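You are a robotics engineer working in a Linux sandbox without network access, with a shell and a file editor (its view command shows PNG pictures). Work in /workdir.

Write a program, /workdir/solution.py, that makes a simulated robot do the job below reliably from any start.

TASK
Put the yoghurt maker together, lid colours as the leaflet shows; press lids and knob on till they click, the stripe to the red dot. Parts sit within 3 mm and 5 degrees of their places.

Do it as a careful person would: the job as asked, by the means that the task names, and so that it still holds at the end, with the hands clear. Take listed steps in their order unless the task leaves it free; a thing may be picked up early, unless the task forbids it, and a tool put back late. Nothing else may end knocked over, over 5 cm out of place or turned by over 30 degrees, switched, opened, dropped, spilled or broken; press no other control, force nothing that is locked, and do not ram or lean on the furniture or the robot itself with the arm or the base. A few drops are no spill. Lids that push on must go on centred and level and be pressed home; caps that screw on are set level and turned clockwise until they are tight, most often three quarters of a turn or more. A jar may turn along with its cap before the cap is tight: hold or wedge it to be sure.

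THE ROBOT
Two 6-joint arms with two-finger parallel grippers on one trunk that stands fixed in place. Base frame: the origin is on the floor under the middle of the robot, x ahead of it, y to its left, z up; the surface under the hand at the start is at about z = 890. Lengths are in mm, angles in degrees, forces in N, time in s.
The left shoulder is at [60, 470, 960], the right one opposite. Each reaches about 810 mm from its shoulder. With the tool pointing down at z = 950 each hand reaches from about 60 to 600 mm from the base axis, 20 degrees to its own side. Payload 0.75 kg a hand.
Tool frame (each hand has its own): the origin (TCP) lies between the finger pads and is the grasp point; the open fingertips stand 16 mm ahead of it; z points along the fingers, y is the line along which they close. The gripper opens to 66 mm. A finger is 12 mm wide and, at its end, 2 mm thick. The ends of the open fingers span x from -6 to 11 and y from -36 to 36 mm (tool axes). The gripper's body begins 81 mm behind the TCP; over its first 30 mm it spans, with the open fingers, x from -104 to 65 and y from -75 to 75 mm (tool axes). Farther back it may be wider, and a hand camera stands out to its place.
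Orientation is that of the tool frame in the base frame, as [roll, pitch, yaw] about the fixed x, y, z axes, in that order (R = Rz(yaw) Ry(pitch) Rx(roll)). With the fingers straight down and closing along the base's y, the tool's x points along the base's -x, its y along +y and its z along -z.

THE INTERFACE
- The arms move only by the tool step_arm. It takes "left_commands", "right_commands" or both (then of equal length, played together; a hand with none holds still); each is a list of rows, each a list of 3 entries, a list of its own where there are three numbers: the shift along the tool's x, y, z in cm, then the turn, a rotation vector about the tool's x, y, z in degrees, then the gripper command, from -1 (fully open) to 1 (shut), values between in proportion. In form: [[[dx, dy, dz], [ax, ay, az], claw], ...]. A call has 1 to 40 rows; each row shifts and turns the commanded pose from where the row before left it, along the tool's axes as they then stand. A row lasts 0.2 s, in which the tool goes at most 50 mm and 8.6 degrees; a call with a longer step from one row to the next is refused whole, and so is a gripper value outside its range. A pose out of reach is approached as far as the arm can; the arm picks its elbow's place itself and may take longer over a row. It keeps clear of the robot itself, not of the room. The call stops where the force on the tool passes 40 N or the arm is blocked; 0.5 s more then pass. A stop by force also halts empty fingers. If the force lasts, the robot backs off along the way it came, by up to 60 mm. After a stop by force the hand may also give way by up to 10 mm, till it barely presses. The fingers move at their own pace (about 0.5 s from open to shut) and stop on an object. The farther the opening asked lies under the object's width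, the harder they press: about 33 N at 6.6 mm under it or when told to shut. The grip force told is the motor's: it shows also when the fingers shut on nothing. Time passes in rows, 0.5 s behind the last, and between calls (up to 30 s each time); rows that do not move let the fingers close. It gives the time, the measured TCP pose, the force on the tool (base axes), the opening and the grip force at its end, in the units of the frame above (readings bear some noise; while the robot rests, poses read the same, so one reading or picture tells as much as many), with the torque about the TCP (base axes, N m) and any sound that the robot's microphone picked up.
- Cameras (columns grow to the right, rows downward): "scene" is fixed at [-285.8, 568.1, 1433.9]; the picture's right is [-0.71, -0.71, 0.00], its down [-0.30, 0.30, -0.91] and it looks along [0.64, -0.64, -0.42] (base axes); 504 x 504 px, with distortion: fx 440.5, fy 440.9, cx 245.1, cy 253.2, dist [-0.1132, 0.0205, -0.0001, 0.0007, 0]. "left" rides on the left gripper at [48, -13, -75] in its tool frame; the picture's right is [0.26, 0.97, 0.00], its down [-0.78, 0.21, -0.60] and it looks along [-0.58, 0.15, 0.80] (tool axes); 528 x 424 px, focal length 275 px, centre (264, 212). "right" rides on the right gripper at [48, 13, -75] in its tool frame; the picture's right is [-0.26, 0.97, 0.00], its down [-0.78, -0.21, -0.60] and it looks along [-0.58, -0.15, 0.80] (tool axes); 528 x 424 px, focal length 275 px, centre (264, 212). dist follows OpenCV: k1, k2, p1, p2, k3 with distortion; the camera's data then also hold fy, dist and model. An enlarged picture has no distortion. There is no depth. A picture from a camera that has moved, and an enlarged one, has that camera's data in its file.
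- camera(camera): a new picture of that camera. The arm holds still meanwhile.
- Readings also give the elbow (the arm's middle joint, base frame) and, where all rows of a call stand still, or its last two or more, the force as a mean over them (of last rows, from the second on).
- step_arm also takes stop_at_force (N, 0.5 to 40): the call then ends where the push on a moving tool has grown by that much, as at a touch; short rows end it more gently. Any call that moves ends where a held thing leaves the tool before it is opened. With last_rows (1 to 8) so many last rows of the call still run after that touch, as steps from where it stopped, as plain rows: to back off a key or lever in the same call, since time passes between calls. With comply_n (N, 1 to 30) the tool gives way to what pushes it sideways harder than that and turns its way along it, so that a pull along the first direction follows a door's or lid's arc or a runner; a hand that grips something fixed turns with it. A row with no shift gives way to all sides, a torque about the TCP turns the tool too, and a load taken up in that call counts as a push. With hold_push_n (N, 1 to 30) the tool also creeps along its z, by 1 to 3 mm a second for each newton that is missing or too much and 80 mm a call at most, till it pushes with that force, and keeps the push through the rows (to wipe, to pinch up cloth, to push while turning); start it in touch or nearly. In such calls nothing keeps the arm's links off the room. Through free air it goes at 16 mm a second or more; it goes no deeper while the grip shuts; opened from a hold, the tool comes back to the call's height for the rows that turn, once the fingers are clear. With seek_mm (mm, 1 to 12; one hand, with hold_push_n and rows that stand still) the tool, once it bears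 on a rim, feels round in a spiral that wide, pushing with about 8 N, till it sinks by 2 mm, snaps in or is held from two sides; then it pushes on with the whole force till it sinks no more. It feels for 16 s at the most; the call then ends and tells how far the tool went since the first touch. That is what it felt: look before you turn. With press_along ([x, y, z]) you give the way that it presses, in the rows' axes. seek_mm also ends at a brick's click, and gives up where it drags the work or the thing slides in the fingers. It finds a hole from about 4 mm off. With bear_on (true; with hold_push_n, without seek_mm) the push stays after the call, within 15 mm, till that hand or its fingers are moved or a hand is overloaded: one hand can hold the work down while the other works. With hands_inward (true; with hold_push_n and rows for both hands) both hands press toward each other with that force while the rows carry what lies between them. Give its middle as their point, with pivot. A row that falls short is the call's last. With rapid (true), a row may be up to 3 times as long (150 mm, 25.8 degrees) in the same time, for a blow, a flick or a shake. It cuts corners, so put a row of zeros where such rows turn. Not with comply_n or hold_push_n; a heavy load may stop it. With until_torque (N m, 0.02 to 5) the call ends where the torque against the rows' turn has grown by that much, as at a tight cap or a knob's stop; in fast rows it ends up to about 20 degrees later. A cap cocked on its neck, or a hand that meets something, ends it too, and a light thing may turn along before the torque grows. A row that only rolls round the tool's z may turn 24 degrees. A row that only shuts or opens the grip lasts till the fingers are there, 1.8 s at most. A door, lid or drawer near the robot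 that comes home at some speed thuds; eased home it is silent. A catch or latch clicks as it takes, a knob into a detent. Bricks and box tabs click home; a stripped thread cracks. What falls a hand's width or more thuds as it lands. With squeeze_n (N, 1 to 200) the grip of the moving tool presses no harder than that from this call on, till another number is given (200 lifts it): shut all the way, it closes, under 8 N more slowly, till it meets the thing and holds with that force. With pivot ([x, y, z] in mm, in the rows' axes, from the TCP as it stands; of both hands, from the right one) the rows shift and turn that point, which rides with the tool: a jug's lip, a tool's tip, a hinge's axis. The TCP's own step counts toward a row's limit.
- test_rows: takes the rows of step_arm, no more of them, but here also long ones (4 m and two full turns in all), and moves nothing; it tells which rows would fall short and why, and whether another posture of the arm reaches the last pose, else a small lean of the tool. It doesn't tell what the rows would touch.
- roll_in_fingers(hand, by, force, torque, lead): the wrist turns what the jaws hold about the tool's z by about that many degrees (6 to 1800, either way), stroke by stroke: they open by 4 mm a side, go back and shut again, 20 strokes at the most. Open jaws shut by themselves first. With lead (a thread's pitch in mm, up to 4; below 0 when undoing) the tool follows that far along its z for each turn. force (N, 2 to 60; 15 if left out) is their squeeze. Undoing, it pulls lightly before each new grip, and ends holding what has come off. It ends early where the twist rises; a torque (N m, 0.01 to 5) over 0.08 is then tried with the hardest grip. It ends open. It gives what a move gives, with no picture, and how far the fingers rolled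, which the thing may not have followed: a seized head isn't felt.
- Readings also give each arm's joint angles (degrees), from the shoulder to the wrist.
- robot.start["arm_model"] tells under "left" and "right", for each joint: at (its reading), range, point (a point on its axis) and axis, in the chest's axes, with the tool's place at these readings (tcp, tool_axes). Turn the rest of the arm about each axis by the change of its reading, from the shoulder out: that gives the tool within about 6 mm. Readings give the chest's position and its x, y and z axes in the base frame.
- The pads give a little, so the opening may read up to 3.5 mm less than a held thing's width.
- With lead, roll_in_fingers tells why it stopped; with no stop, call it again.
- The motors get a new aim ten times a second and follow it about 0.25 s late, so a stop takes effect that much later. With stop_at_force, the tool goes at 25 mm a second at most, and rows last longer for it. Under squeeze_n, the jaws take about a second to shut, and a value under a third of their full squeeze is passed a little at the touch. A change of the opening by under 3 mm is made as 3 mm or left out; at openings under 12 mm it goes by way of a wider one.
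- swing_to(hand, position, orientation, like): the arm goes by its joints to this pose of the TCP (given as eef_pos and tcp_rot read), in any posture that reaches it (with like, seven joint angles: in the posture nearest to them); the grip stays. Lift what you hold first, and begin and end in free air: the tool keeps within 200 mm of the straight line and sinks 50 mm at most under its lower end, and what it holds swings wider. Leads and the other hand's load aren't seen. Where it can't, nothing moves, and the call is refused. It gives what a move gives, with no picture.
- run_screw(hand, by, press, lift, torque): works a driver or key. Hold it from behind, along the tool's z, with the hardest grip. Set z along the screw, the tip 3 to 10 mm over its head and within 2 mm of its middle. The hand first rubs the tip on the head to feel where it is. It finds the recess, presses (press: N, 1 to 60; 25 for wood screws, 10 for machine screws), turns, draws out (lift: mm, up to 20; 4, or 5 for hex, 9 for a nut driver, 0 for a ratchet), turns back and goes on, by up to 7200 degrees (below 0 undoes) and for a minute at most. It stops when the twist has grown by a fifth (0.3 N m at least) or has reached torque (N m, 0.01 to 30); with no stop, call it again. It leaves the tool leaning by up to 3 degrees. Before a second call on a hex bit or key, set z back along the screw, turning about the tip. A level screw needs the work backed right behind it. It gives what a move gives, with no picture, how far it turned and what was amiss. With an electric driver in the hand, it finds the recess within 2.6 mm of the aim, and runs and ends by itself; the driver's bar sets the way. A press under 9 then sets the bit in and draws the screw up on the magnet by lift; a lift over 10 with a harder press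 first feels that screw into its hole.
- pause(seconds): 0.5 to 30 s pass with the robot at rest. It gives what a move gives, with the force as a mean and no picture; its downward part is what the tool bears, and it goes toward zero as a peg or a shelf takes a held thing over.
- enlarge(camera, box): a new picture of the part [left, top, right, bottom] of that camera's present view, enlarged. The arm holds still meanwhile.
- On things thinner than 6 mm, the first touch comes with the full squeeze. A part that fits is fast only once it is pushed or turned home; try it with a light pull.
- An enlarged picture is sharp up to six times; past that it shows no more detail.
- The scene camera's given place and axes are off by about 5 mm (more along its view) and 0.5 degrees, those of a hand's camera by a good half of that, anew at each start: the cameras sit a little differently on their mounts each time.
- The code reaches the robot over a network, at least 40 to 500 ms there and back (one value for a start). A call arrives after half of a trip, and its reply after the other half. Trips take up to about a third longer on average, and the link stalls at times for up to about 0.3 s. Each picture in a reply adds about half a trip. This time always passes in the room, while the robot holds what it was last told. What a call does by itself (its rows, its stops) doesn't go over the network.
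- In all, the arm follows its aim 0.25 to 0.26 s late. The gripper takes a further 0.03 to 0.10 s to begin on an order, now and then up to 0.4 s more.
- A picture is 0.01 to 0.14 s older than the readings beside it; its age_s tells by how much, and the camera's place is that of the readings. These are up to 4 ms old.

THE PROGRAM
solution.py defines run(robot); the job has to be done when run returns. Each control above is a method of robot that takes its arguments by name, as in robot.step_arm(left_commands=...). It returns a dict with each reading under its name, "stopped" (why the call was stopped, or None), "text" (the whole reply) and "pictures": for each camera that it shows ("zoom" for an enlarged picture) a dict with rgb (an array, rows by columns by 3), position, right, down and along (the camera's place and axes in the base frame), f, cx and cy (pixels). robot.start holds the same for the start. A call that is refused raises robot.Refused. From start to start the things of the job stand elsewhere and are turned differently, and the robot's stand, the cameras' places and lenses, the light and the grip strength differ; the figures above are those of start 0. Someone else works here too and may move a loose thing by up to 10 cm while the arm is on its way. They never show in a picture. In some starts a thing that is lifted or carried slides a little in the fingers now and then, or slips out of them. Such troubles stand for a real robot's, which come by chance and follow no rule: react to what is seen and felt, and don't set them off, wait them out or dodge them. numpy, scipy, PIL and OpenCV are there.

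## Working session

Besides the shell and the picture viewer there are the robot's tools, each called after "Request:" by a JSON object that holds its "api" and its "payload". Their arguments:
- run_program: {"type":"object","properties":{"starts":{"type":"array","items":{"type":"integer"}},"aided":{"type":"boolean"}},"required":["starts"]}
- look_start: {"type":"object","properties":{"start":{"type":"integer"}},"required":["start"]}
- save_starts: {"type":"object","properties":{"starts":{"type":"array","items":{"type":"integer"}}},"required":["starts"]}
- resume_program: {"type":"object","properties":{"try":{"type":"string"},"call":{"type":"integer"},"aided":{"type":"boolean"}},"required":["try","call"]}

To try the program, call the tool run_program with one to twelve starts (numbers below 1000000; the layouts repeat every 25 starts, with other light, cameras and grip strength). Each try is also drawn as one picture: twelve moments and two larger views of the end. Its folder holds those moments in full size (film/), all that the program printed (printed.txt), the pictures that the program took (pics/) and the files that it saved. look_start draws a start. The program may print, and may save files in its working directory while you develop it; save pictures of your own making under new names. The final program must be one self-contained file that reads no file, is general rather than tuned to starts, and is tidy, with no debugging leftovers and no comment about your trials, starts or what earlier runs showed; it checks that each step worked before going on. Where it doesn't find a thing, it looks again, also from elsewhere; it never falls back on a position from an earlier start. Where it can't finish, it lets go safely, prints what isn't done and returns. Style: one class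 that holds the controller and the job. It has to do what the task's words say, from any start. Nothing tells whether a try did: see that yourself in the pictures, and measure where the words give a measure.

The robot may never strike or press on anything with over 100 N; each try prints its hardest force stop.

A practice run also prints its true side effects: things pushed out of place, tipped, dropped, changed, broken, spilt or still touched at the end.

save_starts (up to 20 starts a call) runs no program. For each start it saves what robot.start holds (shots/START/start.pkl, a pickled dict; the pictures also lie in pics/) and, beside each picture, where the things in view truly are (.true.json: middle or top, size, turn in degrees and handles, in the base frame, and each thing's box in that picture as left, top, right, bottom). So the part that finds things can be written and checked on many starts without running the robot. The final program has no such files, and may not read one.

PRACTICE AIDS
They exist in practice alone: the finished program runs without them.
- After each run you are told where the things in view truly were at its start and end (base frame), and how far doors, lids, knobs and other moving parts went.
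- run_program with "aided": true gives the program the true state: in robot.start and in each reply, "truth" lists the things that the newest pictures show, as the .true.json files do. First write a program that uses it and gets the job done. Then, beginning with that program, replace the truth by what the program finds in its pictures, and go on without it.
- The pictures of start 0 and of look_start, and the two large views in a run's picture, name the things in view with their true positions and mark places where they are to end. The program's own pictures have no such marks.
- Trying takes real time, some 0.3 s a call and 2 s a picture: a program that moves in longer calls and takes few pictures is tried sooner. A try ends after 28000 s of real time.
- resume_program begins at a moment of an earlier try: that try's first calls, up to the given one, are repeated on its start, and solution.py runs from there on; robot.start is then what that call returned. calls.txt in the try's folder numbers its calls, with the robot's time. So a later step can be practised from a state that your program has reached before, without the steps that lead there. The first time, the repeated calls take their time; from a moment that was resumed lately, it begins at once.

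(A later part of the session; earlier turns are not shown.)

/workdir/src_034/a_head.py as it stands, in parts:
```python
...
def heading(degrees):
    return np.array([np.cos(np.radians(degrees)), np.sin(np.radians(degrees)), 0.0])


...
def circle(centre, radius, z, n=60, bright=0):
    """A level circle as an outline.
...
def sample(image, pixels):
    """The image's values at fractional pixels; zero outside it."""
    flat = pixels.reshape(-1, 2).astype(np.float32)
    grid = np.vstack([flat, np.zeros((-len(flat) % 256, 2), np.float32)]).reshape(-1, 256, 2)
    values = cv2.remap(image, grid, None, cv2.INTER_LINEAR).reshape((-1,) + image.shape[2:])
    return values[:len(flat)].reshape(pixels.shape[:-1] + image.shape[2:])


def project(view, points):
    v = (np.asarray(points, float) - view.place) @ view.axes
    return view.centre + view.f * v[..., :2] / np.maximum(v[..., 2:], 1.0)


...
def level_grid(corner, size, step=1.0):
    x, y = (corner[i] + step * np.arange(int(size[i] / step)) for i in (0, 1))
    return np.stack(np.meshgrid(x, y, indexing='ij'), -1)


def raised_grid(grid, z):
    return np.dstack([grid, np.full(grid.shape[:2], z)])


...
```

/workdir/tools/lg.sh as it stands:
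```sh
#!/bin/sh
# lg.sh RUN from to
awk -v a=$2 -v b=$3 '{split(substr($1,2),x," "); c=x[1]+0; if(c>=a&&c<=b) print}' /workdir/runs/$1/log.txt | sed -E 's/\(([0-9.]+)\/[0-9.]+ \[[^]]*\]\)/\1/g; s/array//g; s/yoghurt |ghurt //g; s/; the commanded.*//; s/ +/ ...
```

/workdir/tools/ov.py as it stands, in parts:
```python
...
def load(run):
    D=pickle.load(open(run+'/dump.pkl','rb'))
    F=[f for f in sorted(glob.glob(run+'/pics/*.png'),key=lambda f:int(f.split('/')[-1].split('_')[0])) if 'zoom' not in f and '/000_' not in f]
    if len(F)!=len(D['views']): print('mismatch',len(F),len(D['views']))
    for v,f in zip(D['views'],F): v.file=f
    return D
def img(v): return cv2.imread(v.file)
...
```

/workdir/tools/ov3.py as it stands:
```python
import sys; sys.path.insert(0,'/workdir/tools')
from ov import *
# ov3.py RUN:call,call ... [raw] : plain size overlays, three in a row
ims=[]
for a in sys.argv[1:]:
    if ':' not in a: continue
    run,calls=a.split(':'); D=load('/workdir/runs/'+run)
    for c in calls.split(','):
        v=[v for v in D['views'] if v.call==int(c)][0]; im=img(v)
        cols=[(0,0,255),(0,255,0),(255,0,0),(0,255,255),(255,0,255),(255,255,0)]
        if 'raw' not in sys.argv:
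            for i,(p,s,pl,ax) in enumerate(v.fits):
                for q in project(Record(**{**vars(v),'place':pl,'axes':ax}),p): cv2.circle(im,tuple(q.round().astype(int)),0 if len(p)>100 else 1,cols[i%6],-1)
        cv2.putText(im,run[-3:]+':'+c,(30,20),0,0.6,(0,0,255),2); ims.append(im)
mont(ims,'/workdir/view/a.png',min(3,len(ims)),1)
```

Request:
{"api": "run_program", "payload": {"starts": [218,219,227,228,229,230,231,232,234,235,236,237], "aided": true}}

```text
start 218: the program ran to its end; ended at 1075 s after 620 calls; force stops 0; side effects: none; picture: runs/036_start218/film.png
truly, at the start (base frame, mm): yoghurt maker base middle [507.0, -3.0, 913.0], turned -90.0 degrees; yoghurt jar middle [625.0, -215.0, 928.0], turned -90.0 degrees; yoghurt jar middle [625.0, -300.0, 928.0], turned -90.0 degrees; yoghurt jar middle [801.0, -386.0, 924.0], turned 106.0 degrees; yoghurt jar middle [551.0, -197.0, 928.0], turned 158.0 degrees; yoghurt jar middle [545.0, -300.0, 928.0], turned -90.0 degrees; yoghurt jar middle [538.0, -411.0, 928.0], turned 101.0 degrees; yoghurt jar middle [465.0, -215.0, 928.0], turned -90.0 degrees; yoghurt maker cover middle [553.0, 272.0, 948.0], turned -91.0 degrees; red jar lid middle [384.0, 364.0, 900.0], turned -91.0 degrees; orange jar lid middle [373.0, -233.0, 900.0], turned 89.0 degrees; yellow jar lid middle [382.0, 184.0, 900.0], turned -91.0 degrees; green jar lid middle [385.0, -385.0, 900.0], turned -90.0 degrees; blue jar lid middle [465.0, -385.0, 900.0], turned -90.0 degrees; purple jar lid middle [383.0, 274.0, 900.0], turned -91.0 degrees; black jar lid middle [385.0, -300.0, 900.0], turned -90.0 degrees
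truly, at the end (base frame, mm): yoghurt maker base middle [424.0, -29.0, 913.0], turned -85.0 degrees; yoghurt jar middle [461.0, -98.0, 960.0], turned -70.0 degrees; yoghurt jar middle [389.0, 5.0, 960.0], turned -51.0 degrees; yoghurt jar middle [396.0, -68.0, 960.0], turned 152.0 degrees; yoghurt jar middle [520.0, -56.0, 960.0], turned 173.0 degrees; yoghurt jar middle [448.0, 46.0, 960.0], turned -54.0 degrees; yoghurt jar middle [513.0, 17.0, 960.0], turned 143.0 degrees; yoghurt jar middle [454.0, -26.0, 960.0], turned -72.0 degrees; yoghurt maker cover middle [455.0, -27.0, 981.0], turned -120.0 degrees; red jar lid middle [396.0, -68.0, 991.0], turned -116.0 degrees; orange jar lid middle [461.0, -98.0, 991.0], turned 101.0 degrees; yellow jar lid middle [520.0, -56.0, 991.0], turned -125.0 degrees; green jar lid middle [513.0, 17.0, 991.0], turned -76.0 degrees; blue jar lid middle [448.0, 46.0, 991.0], turned -70.0 degrees; purple jar lid middle [389.0, 5.0, 991.0], turned -110.0 degrees; black jar lid middle [454.0, -26.0, 992.0], turned -74.0 degrees
The yoghurt maker is put together.

start 219: the program ran to its end; ended at 1051 s after 596 calls; force stops 0; side effects: none; picture: runs/036_start219/film.png
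truly, at the start (base frame, mm): yoghurt maker base middle [492.0, -22.0, 913.0], turned -90.0 degrees; yoghurt jar middle [646.0, -226.0, 928.0], turned 35.0 degrees; yoghurt jar middle [644.0, -305.0, 928.0], turned -84.0 degrees; yoghurt jar middle [797.0, -404.0, 924.0], turned -120.0 degrees; yoghurt jar middle [545.0, -215.0, 928.0], turned -90.0 degrees; yoghurt jar middle [526.0, -300.0, 928.0], turned -170.0 degrees; yoghurt jar middle [545.0, -385.0, 928.0], turned -90.0 degrees; yoghurt jar middle [465.0, -215.0, 928.0], turned -90.0 degrees; yoghurt maker cover middle [548.0, 284.0, 948.0], turned -85.0 degrees; red jar lid middle [375.0, 369.0, 900.0], turned 41.0 degrees; orange jar lid middle [385.0, -215.0, 900.0], turned -90.0 degrees; yellow jar lid middle [386.0, 180.0, 900.0], turned -85.0 degrees; green jar lid middle [385.0, -385.0, 900.0], turned -90.0 degrees; blue jar lid middle [465.0, -385.0, 900.0], turned -90.0 degrees; purple jar lid middle [372.0, 287.0, 900.0], turned -170.0 degrees; black jar lid middle [370.0, -291.0, 900.0], turned 104.0 degrees
truly, at the end (base frame, mm): yoghurt maker base middle [439.0, -45.0, 913.0], turned -86.0 degrees; yoghurt jar middle [474.0, -114.0, 960.0], turned 54.0 degrees; yoghurt jar middle [405.0, -11.0, 960.0], turned -46.0 degrees; yoghurt jar middle [410.0, -82.0, 960.0], turned -78.0 degrees; yoghurt jar middle [534.0, -75.0, 960.0], turned -77.0 degrees; yoghurt jar middle [465.0, 29.0, 960.0], turned -138.0 degrees; yoghurt jar middle [530.0, -3.0, 960.0], turned -55.0 degrees; yoghurt jar middle [469.0, -44.0, 960.0], turned -77.0 degrees; yoghurt maker cover middle [469.0, -43.0, 981.0], turned -116.0 degrees; red jar lid middle [410.0, -82.0, 991.0], turned 15.0 degrees; orange jar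 lid middle [474.0, -114.0, 991.0], turned -83.0 degrees; yellow jar lid middle [534.0, -75.0, 991.0], turned -119.0 degrees; green jar lid middle [530.0, -3.0, 991.0], turned -77.0 degrees; blue jar lid middle [465.0, 29.0, 991.0], turned -72.0 degrees; purple jar lid middle [405.0, -11.0, 991.0], turned 168.0 degrees; black jar lid middle [469.0, -44.0, 991.0], turned 118.0 degrees
the knob: the fingers did not shut on the part
The yoghurt maker is put together.

start 227: the program ran to its end; ended at 950 s after 540 calls; force stops 0; side effects: none; picture: runs/036_start227/film.png
truly, at the start (base frame, mm): yoghurt maker base middle [481.0, -10.0, 913.0], turned -86.0 degrees; yoghurt jar middle [625.0, -215.0, 928.0], turned -90.0 degrees; yoghurt jar middle [625.0, -300.0, 928.0], turned -90.0 degrees; yoghurt jar middle [612.0, -398.0, 928.0], turned -78.0 degrees; yoghurt jar middle [545.0, -215.0, 928.0], turned -90.0 degrees; yoghurt jar middle [545.0, -300.0, 928.0], turned -90.0 degrees; yoghurt jar middle [545.0, -385.0, 928.0], turned -90.0 degrees; yoghurt jar middle [473.0, -205.0, 928.0], turned 17.0 degrees; yoghurt maker cover middle [552.0, 283.0, 948.0], turned -88.0 degrees; red jar lid middle [372.0, 384.0, 900.0], turned -56.0 degrees; orange jar lid middle [398.0, -213.0, 900.0], turned 83.0 degrees; yellow jar lid middle [386.0, 186.0, 900.0], turned -88.0 degrees; green jar lid middle [385.0, -385.0, 900.0], turned -90.0 degrees; blue jar lid middle [465.0, -385.0, 900.0], turned -90.0 degrees; purple jar lid middle [396.0, 295.0, 900.0], turned 168.0 degrees; black jar lid middle [385.0, -300.0, 900.0], turned -90.0 degrees
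truly, at the end (base frame, mm): yoghurt maker base middle [439.0, -51.0, 913.0], turned -87.0 degrees; yoghurt jar middle [408.0, -88.0, 960.0], turned -66.0 degrees; yoghurt jar middle [473.0, -122.0, 960.0], turned -66.0 degrees; yoghurt jar middle [404.0, -16.0, 960.0], turned -31.0 degrees; yoghurt jar middle [533.0, -82.0, 960.0], turned -77.0 degrees; yoghurt jar middle [465.0, 23.0, 960.0], turned -57.0 degrees; yoghurt jar middle [529.0, -10.0, 960.0], turned -54.0 degrees; yoghurt jar middle [470.0, -49.0, 960.0], turned 27.0 degrees; yoghurt maker cover middle [468.0, -49.0, 981.0], turned -118.0 degrees; red jar lid middle [408.0, -88.0, 991.0], turned -81.0 degrees; orange jar lid middle [473.0, -122.0, 991.0], turned 90.0 degrees; yellow jar lid middle [533.0, -82.0, 991.0], turned -127.0 degrees; green jar lid middle [529.0, -10.0, 991.0], turned -78.0 degrees; blue jar lid middle [465.0, 23.0, 991.0], turned -73.0 degrees; purple jar lid middle [404.0, -16.0, 991.0], turned 147.0 degrees; black jar lid middle [470.0, -49.0, 991.0], turned -76.0 degrees
drawing the base near: the part is not where it was seen
The yoghurt maker is put together.

start 228: the program ran to its end; ended at 1097 s after 561 calls; force stops 0; side effects: none; picture: runs/036_start228/film.png
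truly, at the start (base frame, mm): yoghurt maker base middle [510.0, -11.0, 913.0], turned -92.0 degrees; yoghurt jar middle [625.0, -215.0, 928.0], turned -90.0 degrees; yoghurt jar middle [625.0, -300.0, 928.0], turned -90.0 degrees; yoghurt jar middle [625.0, -385.0, 928.0], turned -90.0 degrees; yoghurt jar middle [545.0, -215.0, 928.0], turned -90.0 degrees; yoghurt jar middle [545.0, -300.0, 928.0], turned -90.0 degrees; yoghurt jar middle [545.0, -385.0, 928.0], turned -90.0 degrees; yoghurt jar middle [479.0, -219.0, 928.0], turned -91.0 degrees; yoghurt maker cover middle [555.0, 280.0, 948.0], turned -90.0 degrees; red jar lid middle [373.0, 356.0, 900.0], turned 106.0 degrees; orange jar lid middle [385.0, -215.0, 900.0], turned -90.0 degrees; yellow jar lid middle [385.0, 190.0, 900.0], turned -90.0 degrees; green jar lid middle [385.0, -409.0, 900.0], turned -21.0 degrees; blue jar lid middle [465.0, -385.0, 900.0], turned -90.0 degrees; purple jar lid middle [385.0, 280.0, 900.0], turned -90.0 degrees; black jar lid middle [385.0, -300.0, 900.0], turned -90.0 degrees
truly, at the end (base frame, mm): yoghurt maker base middle [427.0, -35.0, 913.0], turned -85.0 degrees; yoghurt jar middle [397.0, -73.0, 960.0], turned -64.0 degrees; yoghurt jar middle [463.0, -103.0, 960.0], turned -65.0 degrees; yoghurt jar middle [391.0, -2.0, 960.0], turned -44.0 degrees; yoghurt jar middle [521.0, -63.0, 960.0], turned -76.0 degrees; yoghurt jar middle [516.0, 10.0, 960.0], turned -54.0 degrees; yoghurt jar middle [457.0, -32.0, 960.0], turned -77.0 degrees; yoghurt maker cover middle [458.0, -33.0, 981.0], turned -120.0 degrees; red jar lid middle [397.0, -73.0, 991.0], turned 81.0 degrees; orange jar lid middle [463.0, -103.0, 991.0], turned -80.0 degrees; yellow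 jar lid middle [521.0, -63.0, 991.0], turned -126.0 degrees; green jar lid middle [516.0, 10.0, 991.0], turned -7.0 degrees; blue jar lid middle [450.0, 40.0, 991.0], turned -70.0 degrees; purple jar lid middle [391.0, -2.0, 991.0], turned -111.0 degrees; black jar lid middle [457.0, -32.0, 991.0], turned -74.0 degrees; timer knob middle [315.0, -44.0, 932.0], turned -85.0 degrees
The yoghurt maker is put together.

start 229: the program ran to its end; ended at 1304 s after 613 calls; force stops 0; side effects: none; picture: runs/036_start229/film.png
truly, at the start (base frame, mm): yoghurt maker base middle [469.0, -11.0, 913.0], turned -95.0 degrees; yoghurt jar middle [640.0, -216.0, 928.0], turned 8.0 degrees; yoghurt jar middle [625.0, -300.0, 928.0], turned -90.0 degrees; yoghurt jar middle [625.0, -385.0, 928.0], turned -90.0 degrees; yoghurt jar middle [553.0, -210.0, 928.0], turned -36.0 degrees; yoghurt jar middle [545.0, -300.0, 928.0], turned -90.0 degrees; yoghurt jar middle [545.0, -385.0, 928.0], turned -90.0 degrees; yoghurt jar middle [465.0, -215.0, 928.0], turned -90.0 degrees; yoghurt maker cover middle [555.0, 300.0, 948.0], turned -85.0 degrees; red jar lid middle [393.0, 391.0, 900.0], turned 104.0 degrees; orange jar lid middle [385.0, -215.0, 900.0], turned -90.0 degrees; yellow jar lid middle [393.0, 195.0, 900.0], turned -85.0 degrees; green jar lid middle [385.0, -385.0, 900.0], turned -90.0 degrees; blue jar lid middle [474.0, -395.0, 900.0], turned 17.0 degrees; purple jar lid middle [385.0, 285.0, 900.0], turned -85.0 degrees; black jar lid middle [386.0, -280.0, 900.0], turned 0.0 degrees
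truly, at the end (base frame, mm): yoghurt maker base middle [426.0, -32.0, 913.0], turned -93.0 degrees; yoghurt jar middle [392.0, -67.0, 960.0], turned 35.0 degrees; yoghurt jar middle [453.0, -105.0, 960.0], turned -64.0 degrees; yoghurt jar middle [395.0, 6.0, 960.0], turned -44.0 degrees; yoghurt jar middle [517.0, -72.0, 960.0], turned -23.0 degrees; yoghurt jar middle [459.0, 39.0, 960.0], turned -56.0 degrees; yoghurt jar middle [520.0, 0.0, 960.0], turned -55.0 degrees; yoghurt jar middle [457.0, -33.0, 960.0], turned -71.0 degrees; yoghurt maker cover middle [456.0, -33.0, 981.0], turned -118.0 degrees; red jar lid middle [392.0, -67.0, 991.0], turned 76.0 degrees; orange jar lid middle [453.0, -105.0, 991.0], turned -80.0 degrees; yellow jar lid middle [517.0, -72.0, 991.0], turned -118.0 degrees; green jar lid middle [521.0, 0.0, 992.0], turned -78.0 degrees; blue jar lid middle [459.0, 39.0, 991.0], turned 35.0 degrees; purple jar lid middle [395.0, 6.0, 991.0], turned -106.0 degrees; black jar lid middle [457.0, -33.0, 991.0], turned 14.0 degrees
the knob: the fingers did not shut on the part
the knob: the fingers did not shut on the part
The yoghurt maker is put together.

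start 230: the program ran to its end; ended at 1008 s after 560 calls; force stops 0; side effects: none; picture: runs/036_start230/film.png
truly, at the start (base frame, mm): yoghurt maker base middle [521.0, -10.0, 913.0], turned -97.0 degrees; yoghurt jar middle [625.0, -215.0, 928.0], turned -90.0 degrees; yoghurt jar middle [628.0, -290.0, 928.0], turned -10.0 degrees; yoghurt jar middle [750.0, -401.0, 924.0], turned -136.0 degrees; yoghurt jar middle [545.0, -215.0, 928.0], turned -90.0 degrees; yoghurt jar middle [545.0, -300.0, 928.0], turned -90.0 degrees; yoghurt jar middle [545.0, -385.0, 928.0], turned -90.0 degrees; yoghurt jar middle [462.0, -191.0, 928.0], turned 39.0 degrees; yoghurt maker cover middle [555.0, 280.0, 948.0], turned -90.0 degrees; red jar lid middle [385.0, 370.0, 900.0], turned -90.0 degrees; orange jar lid middle [385.0, -215.0, 900.0], turned -90.0 degrees; yellow jar lid middle [385.0, 190.0, 900.0], turned -90.0 degrees; green jar lid middle [367.0, -405.0, 900.0], turned -38.0 degrees; blue jar lid middle [465.0, -385.0, 900.0], turned -90.0 degrees; purple jar lid middle [385.0, 280.0, 900.0], turned -90.0 degrees; black jar lid middle [385.0, -300.0, 900.0], turned -90.0 degrees
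truly, at the end (base frame, mm): yoghurt maker base middle [428.0, -33.0, 913.0], turned -95.0 degrees; yoghurt jar middle [452.0, -108.0, 960.0], turned -71.0 degrees; yoghurt jar middle [399.0, 6.0, 960.0], turned 27.0 degrees; yoghurt jar middle [392.0, -66.0, 960.0], turned -91.0 degrees; yoghurt jar middle [517.0, -77.0, 960.0], turned -77.0 degrees; yoghurt jar middle [464.0, 36.0, 960.0], turned -57.0 degrees; yoghurt jar middle [522.0, -5.0, 960.0], turned -55.0 degrees; yoghurt jar middle [457.0, -36.0, 960.0], turned 53.0 degrees; yoghurt maker cover middle [458.0, -37.0, 981.0], turned -120.0 degrees; red jar lid middle [392.0, -66.0, 991.0], turned -116.0 degrees; orange jar lid middle [452.0, -108.0, 991.0], turned -80.0 degrees; yellow jar lid middle [517.0, -77.0, 991.0], turned -176.0 degrees; green jar lid middle [522.0, -5.0, 991.0], turned -26.0 degrees; blue jar lid middle [464.0, 36.0, 991.0], turned -71.0 degrees; purple jar lid middle [399.0, 6.0, 991.0], turned -109.0 degrees; black jar lid middle [457.0, -36.0, 991.0], turned -77.0 degrees
The yoghurt maker is put together.

start 231: the program ran to its end; ended at 1102 s after 602 calls; force stops 0; side effects: none; picture: runs/036_start231/film.png
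truly, at the start (base frame, mm): yoghurt maker base middle [485.0, -7.0, 913.0], turned -84.0 degrees; yoghurt jar middle [625.0, -215.0, 928.0], turned -90.0 degrees; yoghurt jar middle [641.0, -304.0, 928.0], turned 37.0 degrees; yoghurt jar middle [631.0, -410.0, 928.0], turned 45.0 degrees; yoghurt jar middle [530.0, -201.0, 928.0], turned -2.0 degrees; yoghurt jar middle [545.0, -300.0, 928.0], turned -90.0 degrees; yoghurt jar middle [545.0, -385.0, 928.0], turned -90.0 degrees; yoghurt jar middle [465.0, -215.0, 928.0], turned -90.0 degrees; yoghurt maker cover middle [540.0, 283.0, 948.0], turned -89.0 degrees; red jar lid middle [368.0, 370.0, 900.0], turned -89.0 degrees; orange jar lid middle [385.0, -215.0, 900.0], turned -90.0 degrees; yellow jar lid middle [371.0, 190.0, 900.0], turned -89.0 degrees; green jar lid middle [385.0, -385.0, 900.0], turned -90.0 degrees; blue jar lid middle [465.0, -385.0, 900.0], turned -90.0 degrees; purple jar lid middle [349.0, 267.0, 900.0], turned -46.0 degrees; black jar lid middle [393.0, -308.0, 900.0], turned -19.0 degrees
truly, at the end (base frame, mm): yoghurt maker base middle [415.0, -30.0, 913.0], turned -84.0 degrees; yoghurt jar middle [386.0, -70.0, 960.0], turned -63.0 degrees; yoghurt jar middle [452.0, -98.0, 960.0], turned 64.0 degrees; yoghurt jar middle [379.0, 2.0, 960.0], turned 95.0 degrees; yoghurt jar middle [510.0, -56.0, 960.0], turned 11.0 degrees; yoghurt jar middle [437.0, 45.0, 960.0], turned -53.0 degrees; yoghurt jar middle [502.0, 16.0, 960.0], turned -53.0 degrees; yoghurt jar middle [444.0, -27.0, 960.0], turned -73.0 degrees; yoghurt maker cover middle [445.0, -28.0, 981.0], turned -120.0 degrees; red jar lid middle [386.0, -70.0, 991.0], turned -115.0 degrees; orange jar lid middle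 [452.0, -98.0, 991.0], turned -80.0 degrees; yellow jar lid middle [510.0, -56.0, 991.0], turned -125.0 degrees; green jar lid middle [502.0, 16.0, 991.0], turned -65.0 degrees; blue jar lid middle [437.0, 45.0, 991.0], turned -69.0 degrees; purple jar lid middle [379.0, 2.0, 991.0], turned -70.0 degrees; black jar lid middle [444.0, -27.0, 991.0], turned -1.0 degrees
jar 0: the part had moved
jar 2: the right arm stopped: stopped in row 6 (right hand): the held thing left the tool; the commanded pose is now the measured one
the knob: the part is not where it was seen
The yoghurt maker is put together.

start 232: the program ran to its end; ended at 1536 s after 728 calls; force stops 0; side effects: none; picture: runs/036_start232/film.png
truly, at the start (base frame, mm): yoghurt maker base middle [464.0, -16.0, 913.0], turned -88.0 degrees; yoghurt jar middle [625.0, -215.0, 928.0], turned -90.0 degrees; yoghurt jar middle [625.0, -300.0, 928.0], turned -90.0 degrees; yoghurt jar middle [784.0, -423.0, 924.0], turned 87.0 degrees; yoghurt jar middle [545.0, -215.0, 928.0], turned -90.0 degrees; yoghurt jar middle [548.0, -318.0, 928.0], turned 96.0 degrees; yoghurt jar middle [545.0, -385.0, 928.0], turned -90.0 degrees; yoghurt jar middle [465.0, -215.0, 928.0], turned -90.0 degrees; yoghurt maker cover middle [546.0, 271.0, 948.0], turned -87.0 degrees; red jar lid middle [362.0, 353.0, 900.0], turned 120.0 degrees; orange jar lid middle [385.0, -215.0, 900.0], turned -90.0 degrees; yellow jar lid middle [382.0, 171.0, 900.0], turned -87.0 degrees; green jar lid middle [385.0, -385.0, 900.0], turned -90.0 degrees; blue jar lid middle [465.0, -385.0, 900.0], turned -90.0 degrees; purple jar lid middle [377.0, 261.0, 900.0], turned -87.0 degrees; black jar lid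 middle [385.0, -300.0, 900.0], turned -90.0 degrees
truly, at the end (base frame, mm): yoghurt maker base middle [429.0, -39.0, 913.0], turned -86.0 degrees; yoghurt jar middle [464.0, -110.0, 960.0], turned 148.0 degrees; yoghurt jar middle [394.0, -5.0, 960.0], turned -53.0 degrees; yoghurt jar middle [399.0, -77.0, 960.0], turned -134.0 degrees; yoghurt jar middle [523.0, -69.0, 960.0], turned -71.0 degrees; yoghurt jar middle [454.0, 35.0, 960.0], turned 132.0 degrees; yoghurt jar middle [519.0, 3.0, 960.0], turned -53.0 degrees; yoghurt jar middle [459.0, -38.0, 960.0], turned -75.0 degrees; yoghurt maker cover middle [460.0, -37.0, 981.0], turned -116.0 degrees; red jar lid middle [399.0, -77.0, 991.0], turned 102.0 degrees; orange jar lid middle [464.0, -110.0, 991.0], turned -82.0 degrees; yellow jar lid middle [523.0, -69.0, 991.0], turned -121.0 degrees; green jar lid middle [519.0, 3.0, 991.0], turned -77.0 degrees; blue jar lid middle [454.0, 35.0, 991.0], turned -73.0 degrees; purple jar lid middle [394.0, -5.0, 991.0], turned -108.0 degrees; black jar lid middle [459.0, -38.0, 991.0], turned -76.0 degrees
jar 5: the right arm stopped: stopped in row 8 (right hand): the held thing left the tool; the commanded pose is now the measured one
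jar 4: no jar is in sight
jar 4: the right arm stopped: stopped in row 7 (right hand): the held thing left the tool; the commanded pose is now the measured one
The yoghurt maker is put together.

start 234: the program ran to its end; ended at 1102 s after 618 calls; force stops 0; side effects: none; picture: runs/036_start234/film.png
truly, at the start (base frame, mm): yoghurt maker base middle [516.0, -12.0, 913.0], turned -90.0 degrees; yoghurt jar middle [625.0, -215.0, 928.0], turned -90.0 degrees; yoghurt jar middle [615.0, -288.0, 928.0], turned 20.0 degrees; yoghurt jar middle [782.0, -406.0, 924.0], turned -131.0 degrees; yoghurt jar middle [533.0, -205.0, 928.0], turned 176.0 degrees; yoghurt jar middle [545.0, -300.0, 928.0], turned -90.0 degrees; yoghurt jar middle [545.0, -385.0, 928.0], turned -90.0 degrees; yoghurt jar middle [465.0, -215.0, 928.0], turned -90.0 degrees; yoghurt maker cover middle [544.0, 275.0, 948.0], turned -88.0 degrees; red jar lid middle [371.0, 359.0, 900.0], turned -88.0 degrees; orange jar lid middle [385.0, -215.0, 900.0], turned -90.0 degrees; yellow jar lid middle [377.0, 179.0, 900.0], turned -88.0 degrees; green jar lid middle [385.0, -385.0, 900.0], turned -90.0 degrees; blue jar lid middle [465.0, -385.0, 900.0], turned -90.0 degrees; purple jar lid middle [374.0, 269.0, 900.0], turned -88.0 degrees; black jar lid middle [370.0, -286.0, 900.0], turned -167.0 degrees
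truly, at the end (base frame, mm): yoghurt maker base middle [434.0, -38.0, 913.0], turned -85.0 degrees; yoghurt jar middle [470.0, -107.0, 960.0], turned -73.0 degrees; yoghurt jar middle [399.0, -4.0, 960.0], turned 56.0 degrees; yoghurt jar middle [405.0, -76.0, 960.0], turned -87.0 degrees; yoghurt jar middle [530.0, -65.0, 960.0], turned -172.0 degrees; yoghurt jar middle [458.0, 36.0, 960.0], turned -57.0 degrees; yoghurt jar middle [523.0, 6.0, 960.0], turned -54.0 degrees; yoghurt jar middle [464.0, -35.0, 960.0], turned -75.0 degrees; yoghurt maker cover middle [465.0, -35.0, 981.0], turned -118.0 degrees; red jar lid middle [405.0, -76.0, 991.0], turned -114.0 degrees; orange jar lid middle [470.0, -107.0, 991.0], turned -81.0 degrees; yellow jar lid middle [530.0, -65.0, 991.0], turned -123.0 degrees; green jar lid middle [523.0, 7.0, 992.0], turned -77.0 degrees; blue jar lid middle [458.0, 36.0, 991.0], turned -70.0 degrees; purple jar lid middle [399.0, -4.0, 991.0], turned -109.0 degrees; black jar lid middle [464.0, -35.0, 991.0], turned -154.0 degrees
the cover: the cover does not sit on the base
the cover: the part is not where it was seen
the cover: no cover is in sight
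the cover: the part is not where it was seen
the cover: no cover is in sight
the cover: no cover is in sight
the cover: the part is not where it was seen
the cover: no cover is in sight
gave up on the cover
Not fitted: the cover

start 235: the program ran to its end; ended at 756 s after 364 calls; force stops 0; side effects: none; picture: runs/036_start235/film.png
truly, at the start (base frame, mm): yoghurt maker base middle [571.0, -70.0, 913.0], turned -93.0 degrees; yoghurt jar middle [675.0, -265.0, 928.0], turned -90.0 degrees; yoghurt jar middle [665.0, -339.0, 928.0], turned -106.0 degrees; yoghurt jar middle [677.0, -455.0, 928.0], turned -113.0 degrees; yoghurt jar middle [595.0, -265.0, 928.0], turned -90.0 degrees; yoghurt jar middle [595.0, -350.0, 928.0], turned -90.0 degrees; yoghurt jar middle [595.0, -435.0, 928.0], turned -90.0 degrees; yoghurt jar middle [515.0, -265.0, 928.0], turned -90.0 degrees; yoghurt maker cover middle [597.0, 213.0, 948.0], turned -91.0 degrees; red jar lid middle [428.0, 305.0, 900.0], turned -91.0 degrees; orange jar lid middle [435.0, -265.0, 900.0], turned -90.0 degrees; yellow jar lid middle [426.0, 125.0, 900.0], turned -91.0 degrees; green jar lid middle [435.0, -435.0, 900.0], turned -90.0 degrees; blue jar lid middle [515.0, -435.0, 900.0], turned -90.0 degrees; purple jar lid middle [436.0, 199.0, 900.0], turned 30.0 degrees; black jar lid middle [435.0, -350.0, 900.0], turned -90.0 degrees
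truly, at the end (base frame, mm): yoghurt maker base middle [453.0, -58.0, 913.0], turned -88.0 degrees; yoghurt jar middle [486.0, -129.0, 960.0], turned -70.0 degrees; yoghurt jar middle [420.0, -24.0, 960.0], turned -67.0 degrees; yoghurt jar middle [547.0, -91.0, 960.0], turned -77.0 degrees; yoghurt jar middle [481.0, 14.0, 960.0], turned -61.0 degrees; yoghurt jar middle [544.0, -19.0, 960.0], turned -60.0 degrees; yoghurt jar middle [484.0, -57.0, 960.0], turned -50.0 degrees; yoghurt jar middle [515.0, -265.0, 928.0], turned -90.0 degrees; yoghurt maker cover middle [597.0, 213.0, 948.0], turned -91.0 degrees; red jar lid middle [428.0, 305.0, 900.0], turned -91.0 degrees; orange jar lid middle [435.0, -265.0, 900.0], turned -90.0 degrees; yellow jar lid middle [426.0, 125.0, 900.0], turned -91.0 degrees; green jar lid middle [435.0, -435.0, 900.0], turned -90.0 degrees; blue jar lid middle [515.0, -435.0, 900.0], turned -90.0 degrees; purple jar lid middle [436.0, 199.0, 900.0], turned 30.0 degrees; black jar lid middle [435.0, -350.0, 900.0], turned -90.0 degrees
jar 0: the part is not where it was seen
jar 0: the part is not where it was seen
jar 4: the part is not where it was seen
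jar 4: the part is not where it was seen
jar 4: the part is not where it was seen
jar 4: the part is not where it was seen
jar 4: no jar is in sight
jar 4: the part is not where it was seen
jar 4: the part is not where it was seen
jar 4: the part is not where it was seen
gave up on jar 4
Not fitted: 1 of the jars, 7 of the lids, the knob, the cover

start 236: the program ran to its end; ended at 1073 s after 593 calls; force stops 0; side effects: none; picture: runs/036_start236/film.png
truly, at the start (base frame, mm): yoghurt maker base middle [506.0, -63.0, 913.0], turned -94.0 degrees; yoghurt jar middle [615.0, -265.0, 928.0], turned -91.0 degrees; yoghurt jar middle [613.0, -350.0, 928.0], turned -91.0 degrees; yoghurt jar middle [801.0, -434.0, 924.0], turned 37.0 degrees; yoghurt jar middle [535.0, -263.0, 928.0], turned -91.0 degrees; yoghurt jar middle [533.0, -348.0, 928.0], turned -91.0 degrees; yoghurt jar middle [532.0, -433.0, 928.0], turned -91.0 degrees; yoghurt jar middle [460.0, -236.0, 928.0], turned -179.0 degrees; yoghurt maker cover middle [547.0, 223.0, 948.0], turned -92.0 degrees; red jar lid middle [380.0, 320.0, 900.0], turned -92.0 degrees; orange jar lid middle [375.0, -261.0, 900.0], turned -91.0 degrees; yellow jar lid middle [374.0, 140.0, 900.0], turned -92.0 degrees; green jar lid middle [372.0, -431.0, 900.0], turned -91.0 degrees; blue jar lid middle [452.0, -432.0, 900.0], turned -91.0 degrees; purple jar lid middle [377.0, 230.0, 900.0], turned -92.0 degrees; black jar lid middle [387.0, -342.0, 900.0], turned 128.0 degrees
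truly, at the end (base frame, mm): yoghurt maker base middle [450.0, -53.0, 913.0], turned -90.0 degrees; yoghurt jar middle [480.0, -125.0, 960.0], turned -72.0 degrees; yoghurt jar middle [417.0, -17.0, 960.0], turned -52.0 degrees; yoghurt jar middle [417.0, -90.0, 960.0], turned 81.0 degrees; yoghurt jar middle [543.0, -89.0, 960.0], turned -76.0 degrees; yoghurt jar middle [480.0, 19.0, 960.0], turned -57.0 degrees; yoghurt jar middle [542.0, -17.0, 960.0], turned -54.0 degrees; yoghurt jar middle [480.0, -54.0, 960.0], turned -160.0 degrees; yoghurt maker cover middle [480.0, -55.0, 981.0], turned -121.0 degrees; red jar lid middle [417.0, -90.0, 991.0], turned -116.0 degrees; orange jar lid middle [480.0, -125.0, 991.0], turned -85.0 degrees; yellow jar lid middle [543.0, -89.0, 991.0], turned -128.0 degrees; green jar lid middle [542.0, -17.0, 991.0], turned -87.0 degrees; blue jar lid middle [480.0, 19.0, 991.0], turned -75.0 degrees; purple jar lid middle [417.0, -17.0, 991.0], turned -113.0 degrees; black jar lid middle [480.0, -54.0, 991.0], turned 139.0 degrees
jar 0: the part is not where it was seen
The yoghurt maker is put together.

start 237: the program ran to its end; ended at 1161 s after 569 calls; force stops 1, the hardest at 40 N; side effects: none; picture: runs/036_start237/film.png
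truly, at the start (base frame, mm): yoghurt maker base middle [469.0, -14.0, 913.0], turned -96.0 degrees; yoghurt jar middle [625.0, -215.0, 928.0], turned -90.0 degrees; yoghurt jar middle [642.0, -291.0, 928.0], turned 98.0 degrees; yoghurt jar middle [775.0, -388.0, 924.0], turned -16.0 degrees; yoghurt jar middle [545.0, -215.0, 928.0], turned -90.0 degrees; yoghurt jar middle [545.0, -300.0, 928.0], turned -90.0 degrees; yoghurt jar middle [545.0, -385.0, 928.0], turned -90.0 degrees; yoghurt jar middle [463.0, -203.0, 928.0], turned 126.0 degrees; yoghurt maker cover middle [537.0, 289.0, 948.0], turned -88.0 degrees; red jar lid middle [363.0, 372.0, 900.0], turned -88.0 degrees; orange jar lid middle [385.0, -215.0, 900.0], turned -90.0 degrees; yellow jar lid middle [370.0, 192.0, 900.0], turned -88.0 degrees; green jar lid middle [376.0, -410.0, 900.0], turned 90.0 degrees; blue jar lid middle [465.0, -385.0, 900.0], turned -90.0 degrees; purple jar lid middle [370.0, 292.0, 900.0], turned 98.0 degrees; black jar lid middle [385.0, -300.0, 900.0], turned -90.0 degrees
truly, at the end (base frame, mm): yoghurt maker base middle [429.0, -37.0, 913.0], turned -94.0 degrees; yoghurt jar middle [454.0, -111.0, 960.0], turned -72.0 degrees; yoghurt jar middle [399.0, 2.0, 960.0], turned 135.0 degrees; yoghurt jar middle [394.0, -70.0, 960.0], turned 29.0 degrees; yoghurt jar middle [518.0, -79.0, 960.0], turned -77.0 degrees; yoghurt jar middle [464.0, 33.0, 960.0], turned -57.0 degrees; yoghurt jar middle [524.0, -7.0, 960.0], turned -55.0 degrees; yoghurt maker cover middle [459.0, -40.0, 981.0], turned -119.0 degrees; red jar lid middle [394.0, -70.0, 991.0], turned -114.0 degrees; orange jar lid middle [454.0, -111.0, 991.0], turned -81.0 degrees; yellow jar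 lid middle [518.0, -79.0, 991.0], turned -122.0 degrees; green jar lid middle [524.0, -7.0, 991.0], turned 102.0 degrees; blue jar lid middle [464.0, 33.0, 991.0], turned -72.0 degrees; purple jar lid middle [399.0, 2.0, 991.0], turned 77.0 degrees; black jar lid middle [459.0, -39.0, 991.0], turned -75.0 degrees; timer knob middle [317.0, -29.0, 932.0], turned -94.0 degrees
jar 4: the right arm stopped: stopped in row 7 (right hand): the force on the tool passed its limit at 40 N (the readings are from after the stop); the commanded pose is now the measured one
The yoghurt maker is put together.
```

```bash
cd /workdir && grep -E "measure yoghurt" runs/036_start235/log.txt | sed -E 's/ +/ /g; s/yoghurt //; s/TRUE.*//' | cut -c1-110 | awk 'NR<=5 || /False/' | head -12; C=$(grep -E "measure yoghurt jar  False" runs/036_start235/log.txt | head -3 | sed -E 's/^\[([0-9]+) .*/\1/' | paste -sd,); python3 tools/ov3.py 036_start235:$C raw
```

```text
[72 155] measure jar True [ 512.04 -265.02 961.3 ] d [ 0.04 0.98 -0.7 ] 0.70 0.70 0.70 0.69 
[74 158] measure jar False [ 512.04 -265.02 961.3 ] d [0. 0. 0.] 0.12 0.12 0.25 0.23 
[91 193] measure jar True [ 512.03 -264.78 960.84] d [ 1.03 0.22 -1.16] 0.71 0.71 0.71 0.70 
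[93 195] measure jar False [ 512.03 -264.78 960.84] d [0. 0. 0.] 0.12 0.12 0.24 0.22 0.07 0.09 0.11 0.21 
[110 231] measure jar True [ 591.8 -434.28 964.85] d [-0.2 0.72 2.85] 0.65 0.65 0.64 0.63 
[244 503] measure jar LYING 92 False [331. -92. 944.] d [0. 0. 0.] 
[262 539] measure jar False [ 511.93 -264.88 961.13] d [0. 0. 0.] 0.24 0.20 0.21 0.19 
[279 577] measure jar LYING 88 False [ 519. -258. 944.] d [0. 0. 0.] 
[295 614] measure jar LYING 88 False [330. -55. 944.] d [0. 0. 0.] 
[323 675] measure jar False [ 511. -264. 962.] d [0. 0. 0.] 0.27 0.29 0.26 0.25 0.10 0.08 0.21 0.24 
[342 712] measure jar False [ 511.84 -265.15 961.1 ] d [0. 0. 0.] 0.09 0.09 0.12 0.21 
[361 748] measure jar False [ 511.97 -264.88 961.13] d [0. 0. 0.] 0.13 0.12 0.24 0.23 0.07 0.08 0.11 0.21 
```

View /workdir/view/a.png

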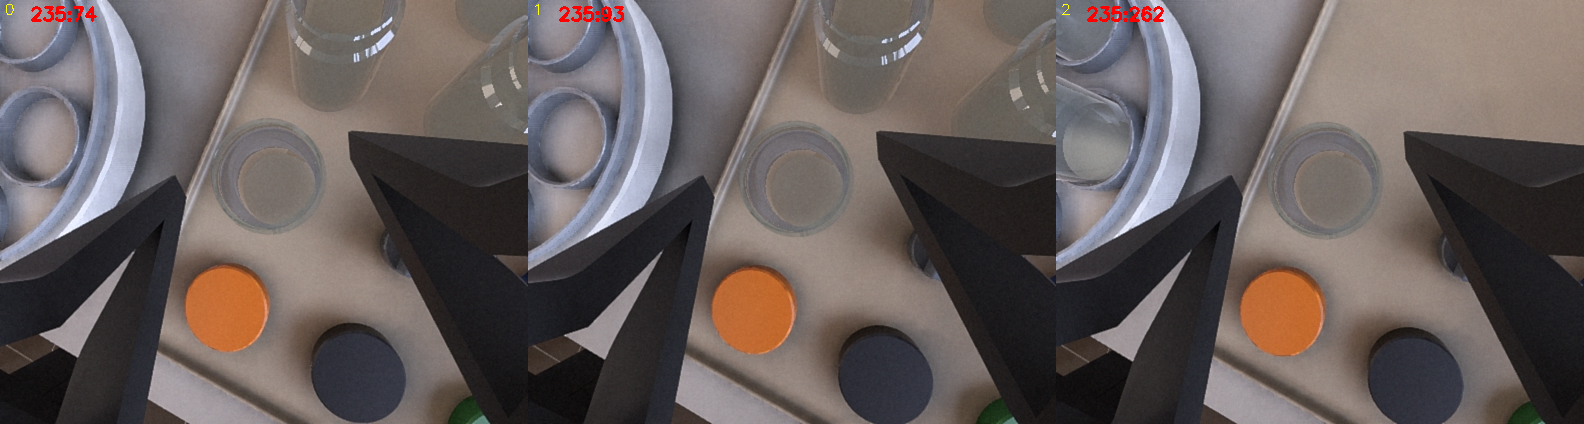

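```bash
cd /workdir && cat > /tmp/z.py <<'EOF'
import sys; sys.path.insert(0,'/workdir/tools')
from ov import *
D=load('/workdir/runs/036_start235'); ims=[]
for c in (72,74,262):
    v=[v for v in D['views'] if v.call==c][0]
    g=level_grid((-32,-32),(64,64),0.16); top=np.array([512.04,-265.02,961.3])
    im=sample(img(v),project(v,top+raised_grid(g,0)))
    im=np.clip((im.astype(float)-60)*2.2,0,255).astype(np.uint8)
    for a in range(0,360,30):
        q=(19.9*heading(a)[:2]+32)/0.16; cv2.circle(im,(int(q[1]),int(q[0])),1,(0,0,255),-1)
    ims.append(im); print((v.place-top).round())
cv2.imwrite('/workdir/view/a.png',np.hstack(ims))
EOF
python3 /tmp/z.py
```

```text
[-12. -23. 127.]
[ -9. -20. 110.]
[ -7. -19. 108.]
```

View /workdir/view/a.png

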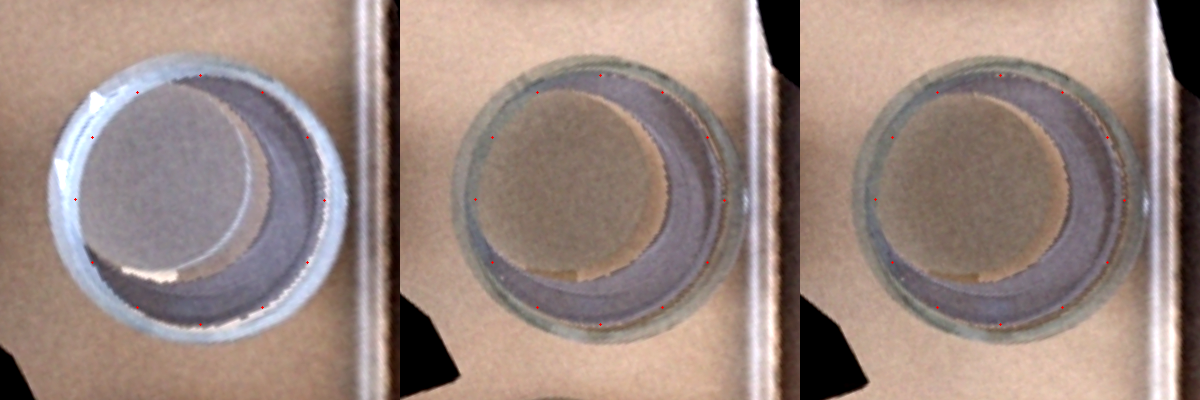

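```bash
cd /workdir && cat > /tmp/sc.py <<'EOF'
import glob,re,numpy as np,collections
R=collections.defaultdict(list)
for log in sorted(glob.glob('/workdir/runs/0[23]*/log.txt')):
    run=log.split('/')[-2]
    if int(run[:3])<26: continue
    step=''
    for l in open(log):
        if '== ' in l: step=l.split('== ')[1].strip()
        k='jar' if step.startswith('jar') else 'lid' if step.endswith('lid') else step.split()[-1] if step else ''
        m=re.search(r'\] +(measure|load) .*?((?: \d\.\d\d)+) (TRUE|$)',l.rstrip('\n')+(' ' if 'TRUE' not in l else ''))
        if m and 'LYING' not in l:
            s=list(map(float,m[2].split())); s=s[:4] if m[1]=='measure' else s
            R[(m[1],k)].append((max(s),run[:3]+'_'+run.split('start')[1],int(l[1:].split()[0]),'False' in l))
for k,v in R.items():
    s=np.array([x[0] for x in v]); print(k,len(v),'pct 1/5/50',np.percentile(s,[1,5,50]).round(2),'low:',' '.join('%.2f%s@%s:%d'%(x[0],'F'*x[3],x[1],x[2]) for x in sorted(v)[:14] if x[0]<0.5 and x[1]!='036_235'))
EOF
python3 /tmp/sc.py
```

```text
('measure', 'near') 81 pct 1/5/50 [0.38 0.47 0.58] low: 0.16F@036_227:17 0.43@030_3:17 0.45@036_219:17 0.47@032_13:17 0.47@035_119:16 0.48@031_10:17 0.48@031_2:16 0.49@036_232:17
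('measure', 'jar') 733 pct 1/5/50 [0.24 0.53 0.7 ] low: 0.02F@031_2:136 0.09@033_5:291 0.13@033_5:293 0.20F@030_1:321 0.20F@036_236:70 0.38@032_0:90 0.39@032_0:92 0.43@032_0:111
('load', 'jar') 487 pct 1/5/50 [0.44 0.49 0.69] low: 0.35@035_118:239 0.42@035_118:226 0.42@035_119:227 0.43@035_119:247 0.44@028_12:219 0.44@035_119:237 0.44@035_119:254 0.45@035_119:215 0.45@035_119:217 0.45@035_119:219 0.45@035_119:245 0.46@028_12:214 0.46@035_118:222 0.46@035_118:232
('measure', 'lid') 575 pct 1/5/50 [0.69 0.75 0.83] low: 0.11F@032_0:381 0.19F@028_8:265 0.33F@032_16:459
('load', 'lid') 443 pct 1/5/50 [0.74 0.77 0.84] low: 
('measure', 'cover') 72 pct 1/5/50 [0.36 0.46 0.72] low: 0.33F@036_234:581 0.37F@036_234:608 0.38F@036_234:562 0.39F@036_234:558
('load', 'cover') 48 pct 1/5/50 [0.46 0.5  0.66] low: 0.46@036_234:545 0.47@032_8:579 0.49@036_234:552
('measure', 'knob') 12 pct 1/5/50 [0.66 0.66 0.68] low: 
('load', 'knob') 6 pct 1/5/50 [0.74 0.74 0.75] low: 
```

```bash
cd /workdir && grep -E " load " runs/036_start235/log.txt | python3 -c "
import sys,re
print([max(map(float,re.search(r'\]((?: \d\.\d\d)+)',l)[1].split())) for l in sys.stdin])"; tools/lg.sh 036_start234 552 563 170 | grep -v hover; python3 tools/ov3.py 036_start236:70 036_start234:558,562
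```

```text
[0.72, 0.74, 0.66, 0.7, 0.72, 0.65, 0.69, 0.68, 0.71, 0.71, 0.62, 0.66]
[552 991] load [8.87 0.28 7.46] d [-1.07 0.71 1.46] at [ 463.31 -32.43 1053.81] 0.49 0.49 0.49 0.49 0.49 0.49 0.46 0.46 0.44 0.44 0.38 0.38 TRUE ker cover [464.0, -34.0] 
[554 995] lower left cover calls 2 above 1.1 miss [-0.02 0.83] F [-6.7, 8.5, -0.4]
[554 995] land cover True calls 9
[554 995] release foot [464.37 -32.47 926.13]
[558 1000] base (([463.99, -33.12, 936. ]), 4.6, ([-0., -0.])) 0.43 ('TRUE', ([463.89, -35.39]), 5.0)
[558 1000] measure cover False [ 465.21 -33.59 1035.12] d [0. 0. 0.] 0.39 0.38 0.34 0.33 TRUE ker cover [465.0, -35.0] yaw -118.0 tilt 0 z [926.0, 1035.0]
[558 1000] spot None -4.547083408595369
[558 1000] !! SETBACK RuntimeError: the cover does not sit on the base
[562 1006] measure cover False [ 465.21 -33.59 1035.12] d [0. 0. 0.] 0.38 0.36 0.35 0.34 0.40 0.40 0.43 0.43 0.24 0.24 0.24 0.24 TRUE ker cover [465.0, -35.0] yaw -118.0 
[562 1006] !! SETBACK RuntimeError: the part is not where it was seen
```

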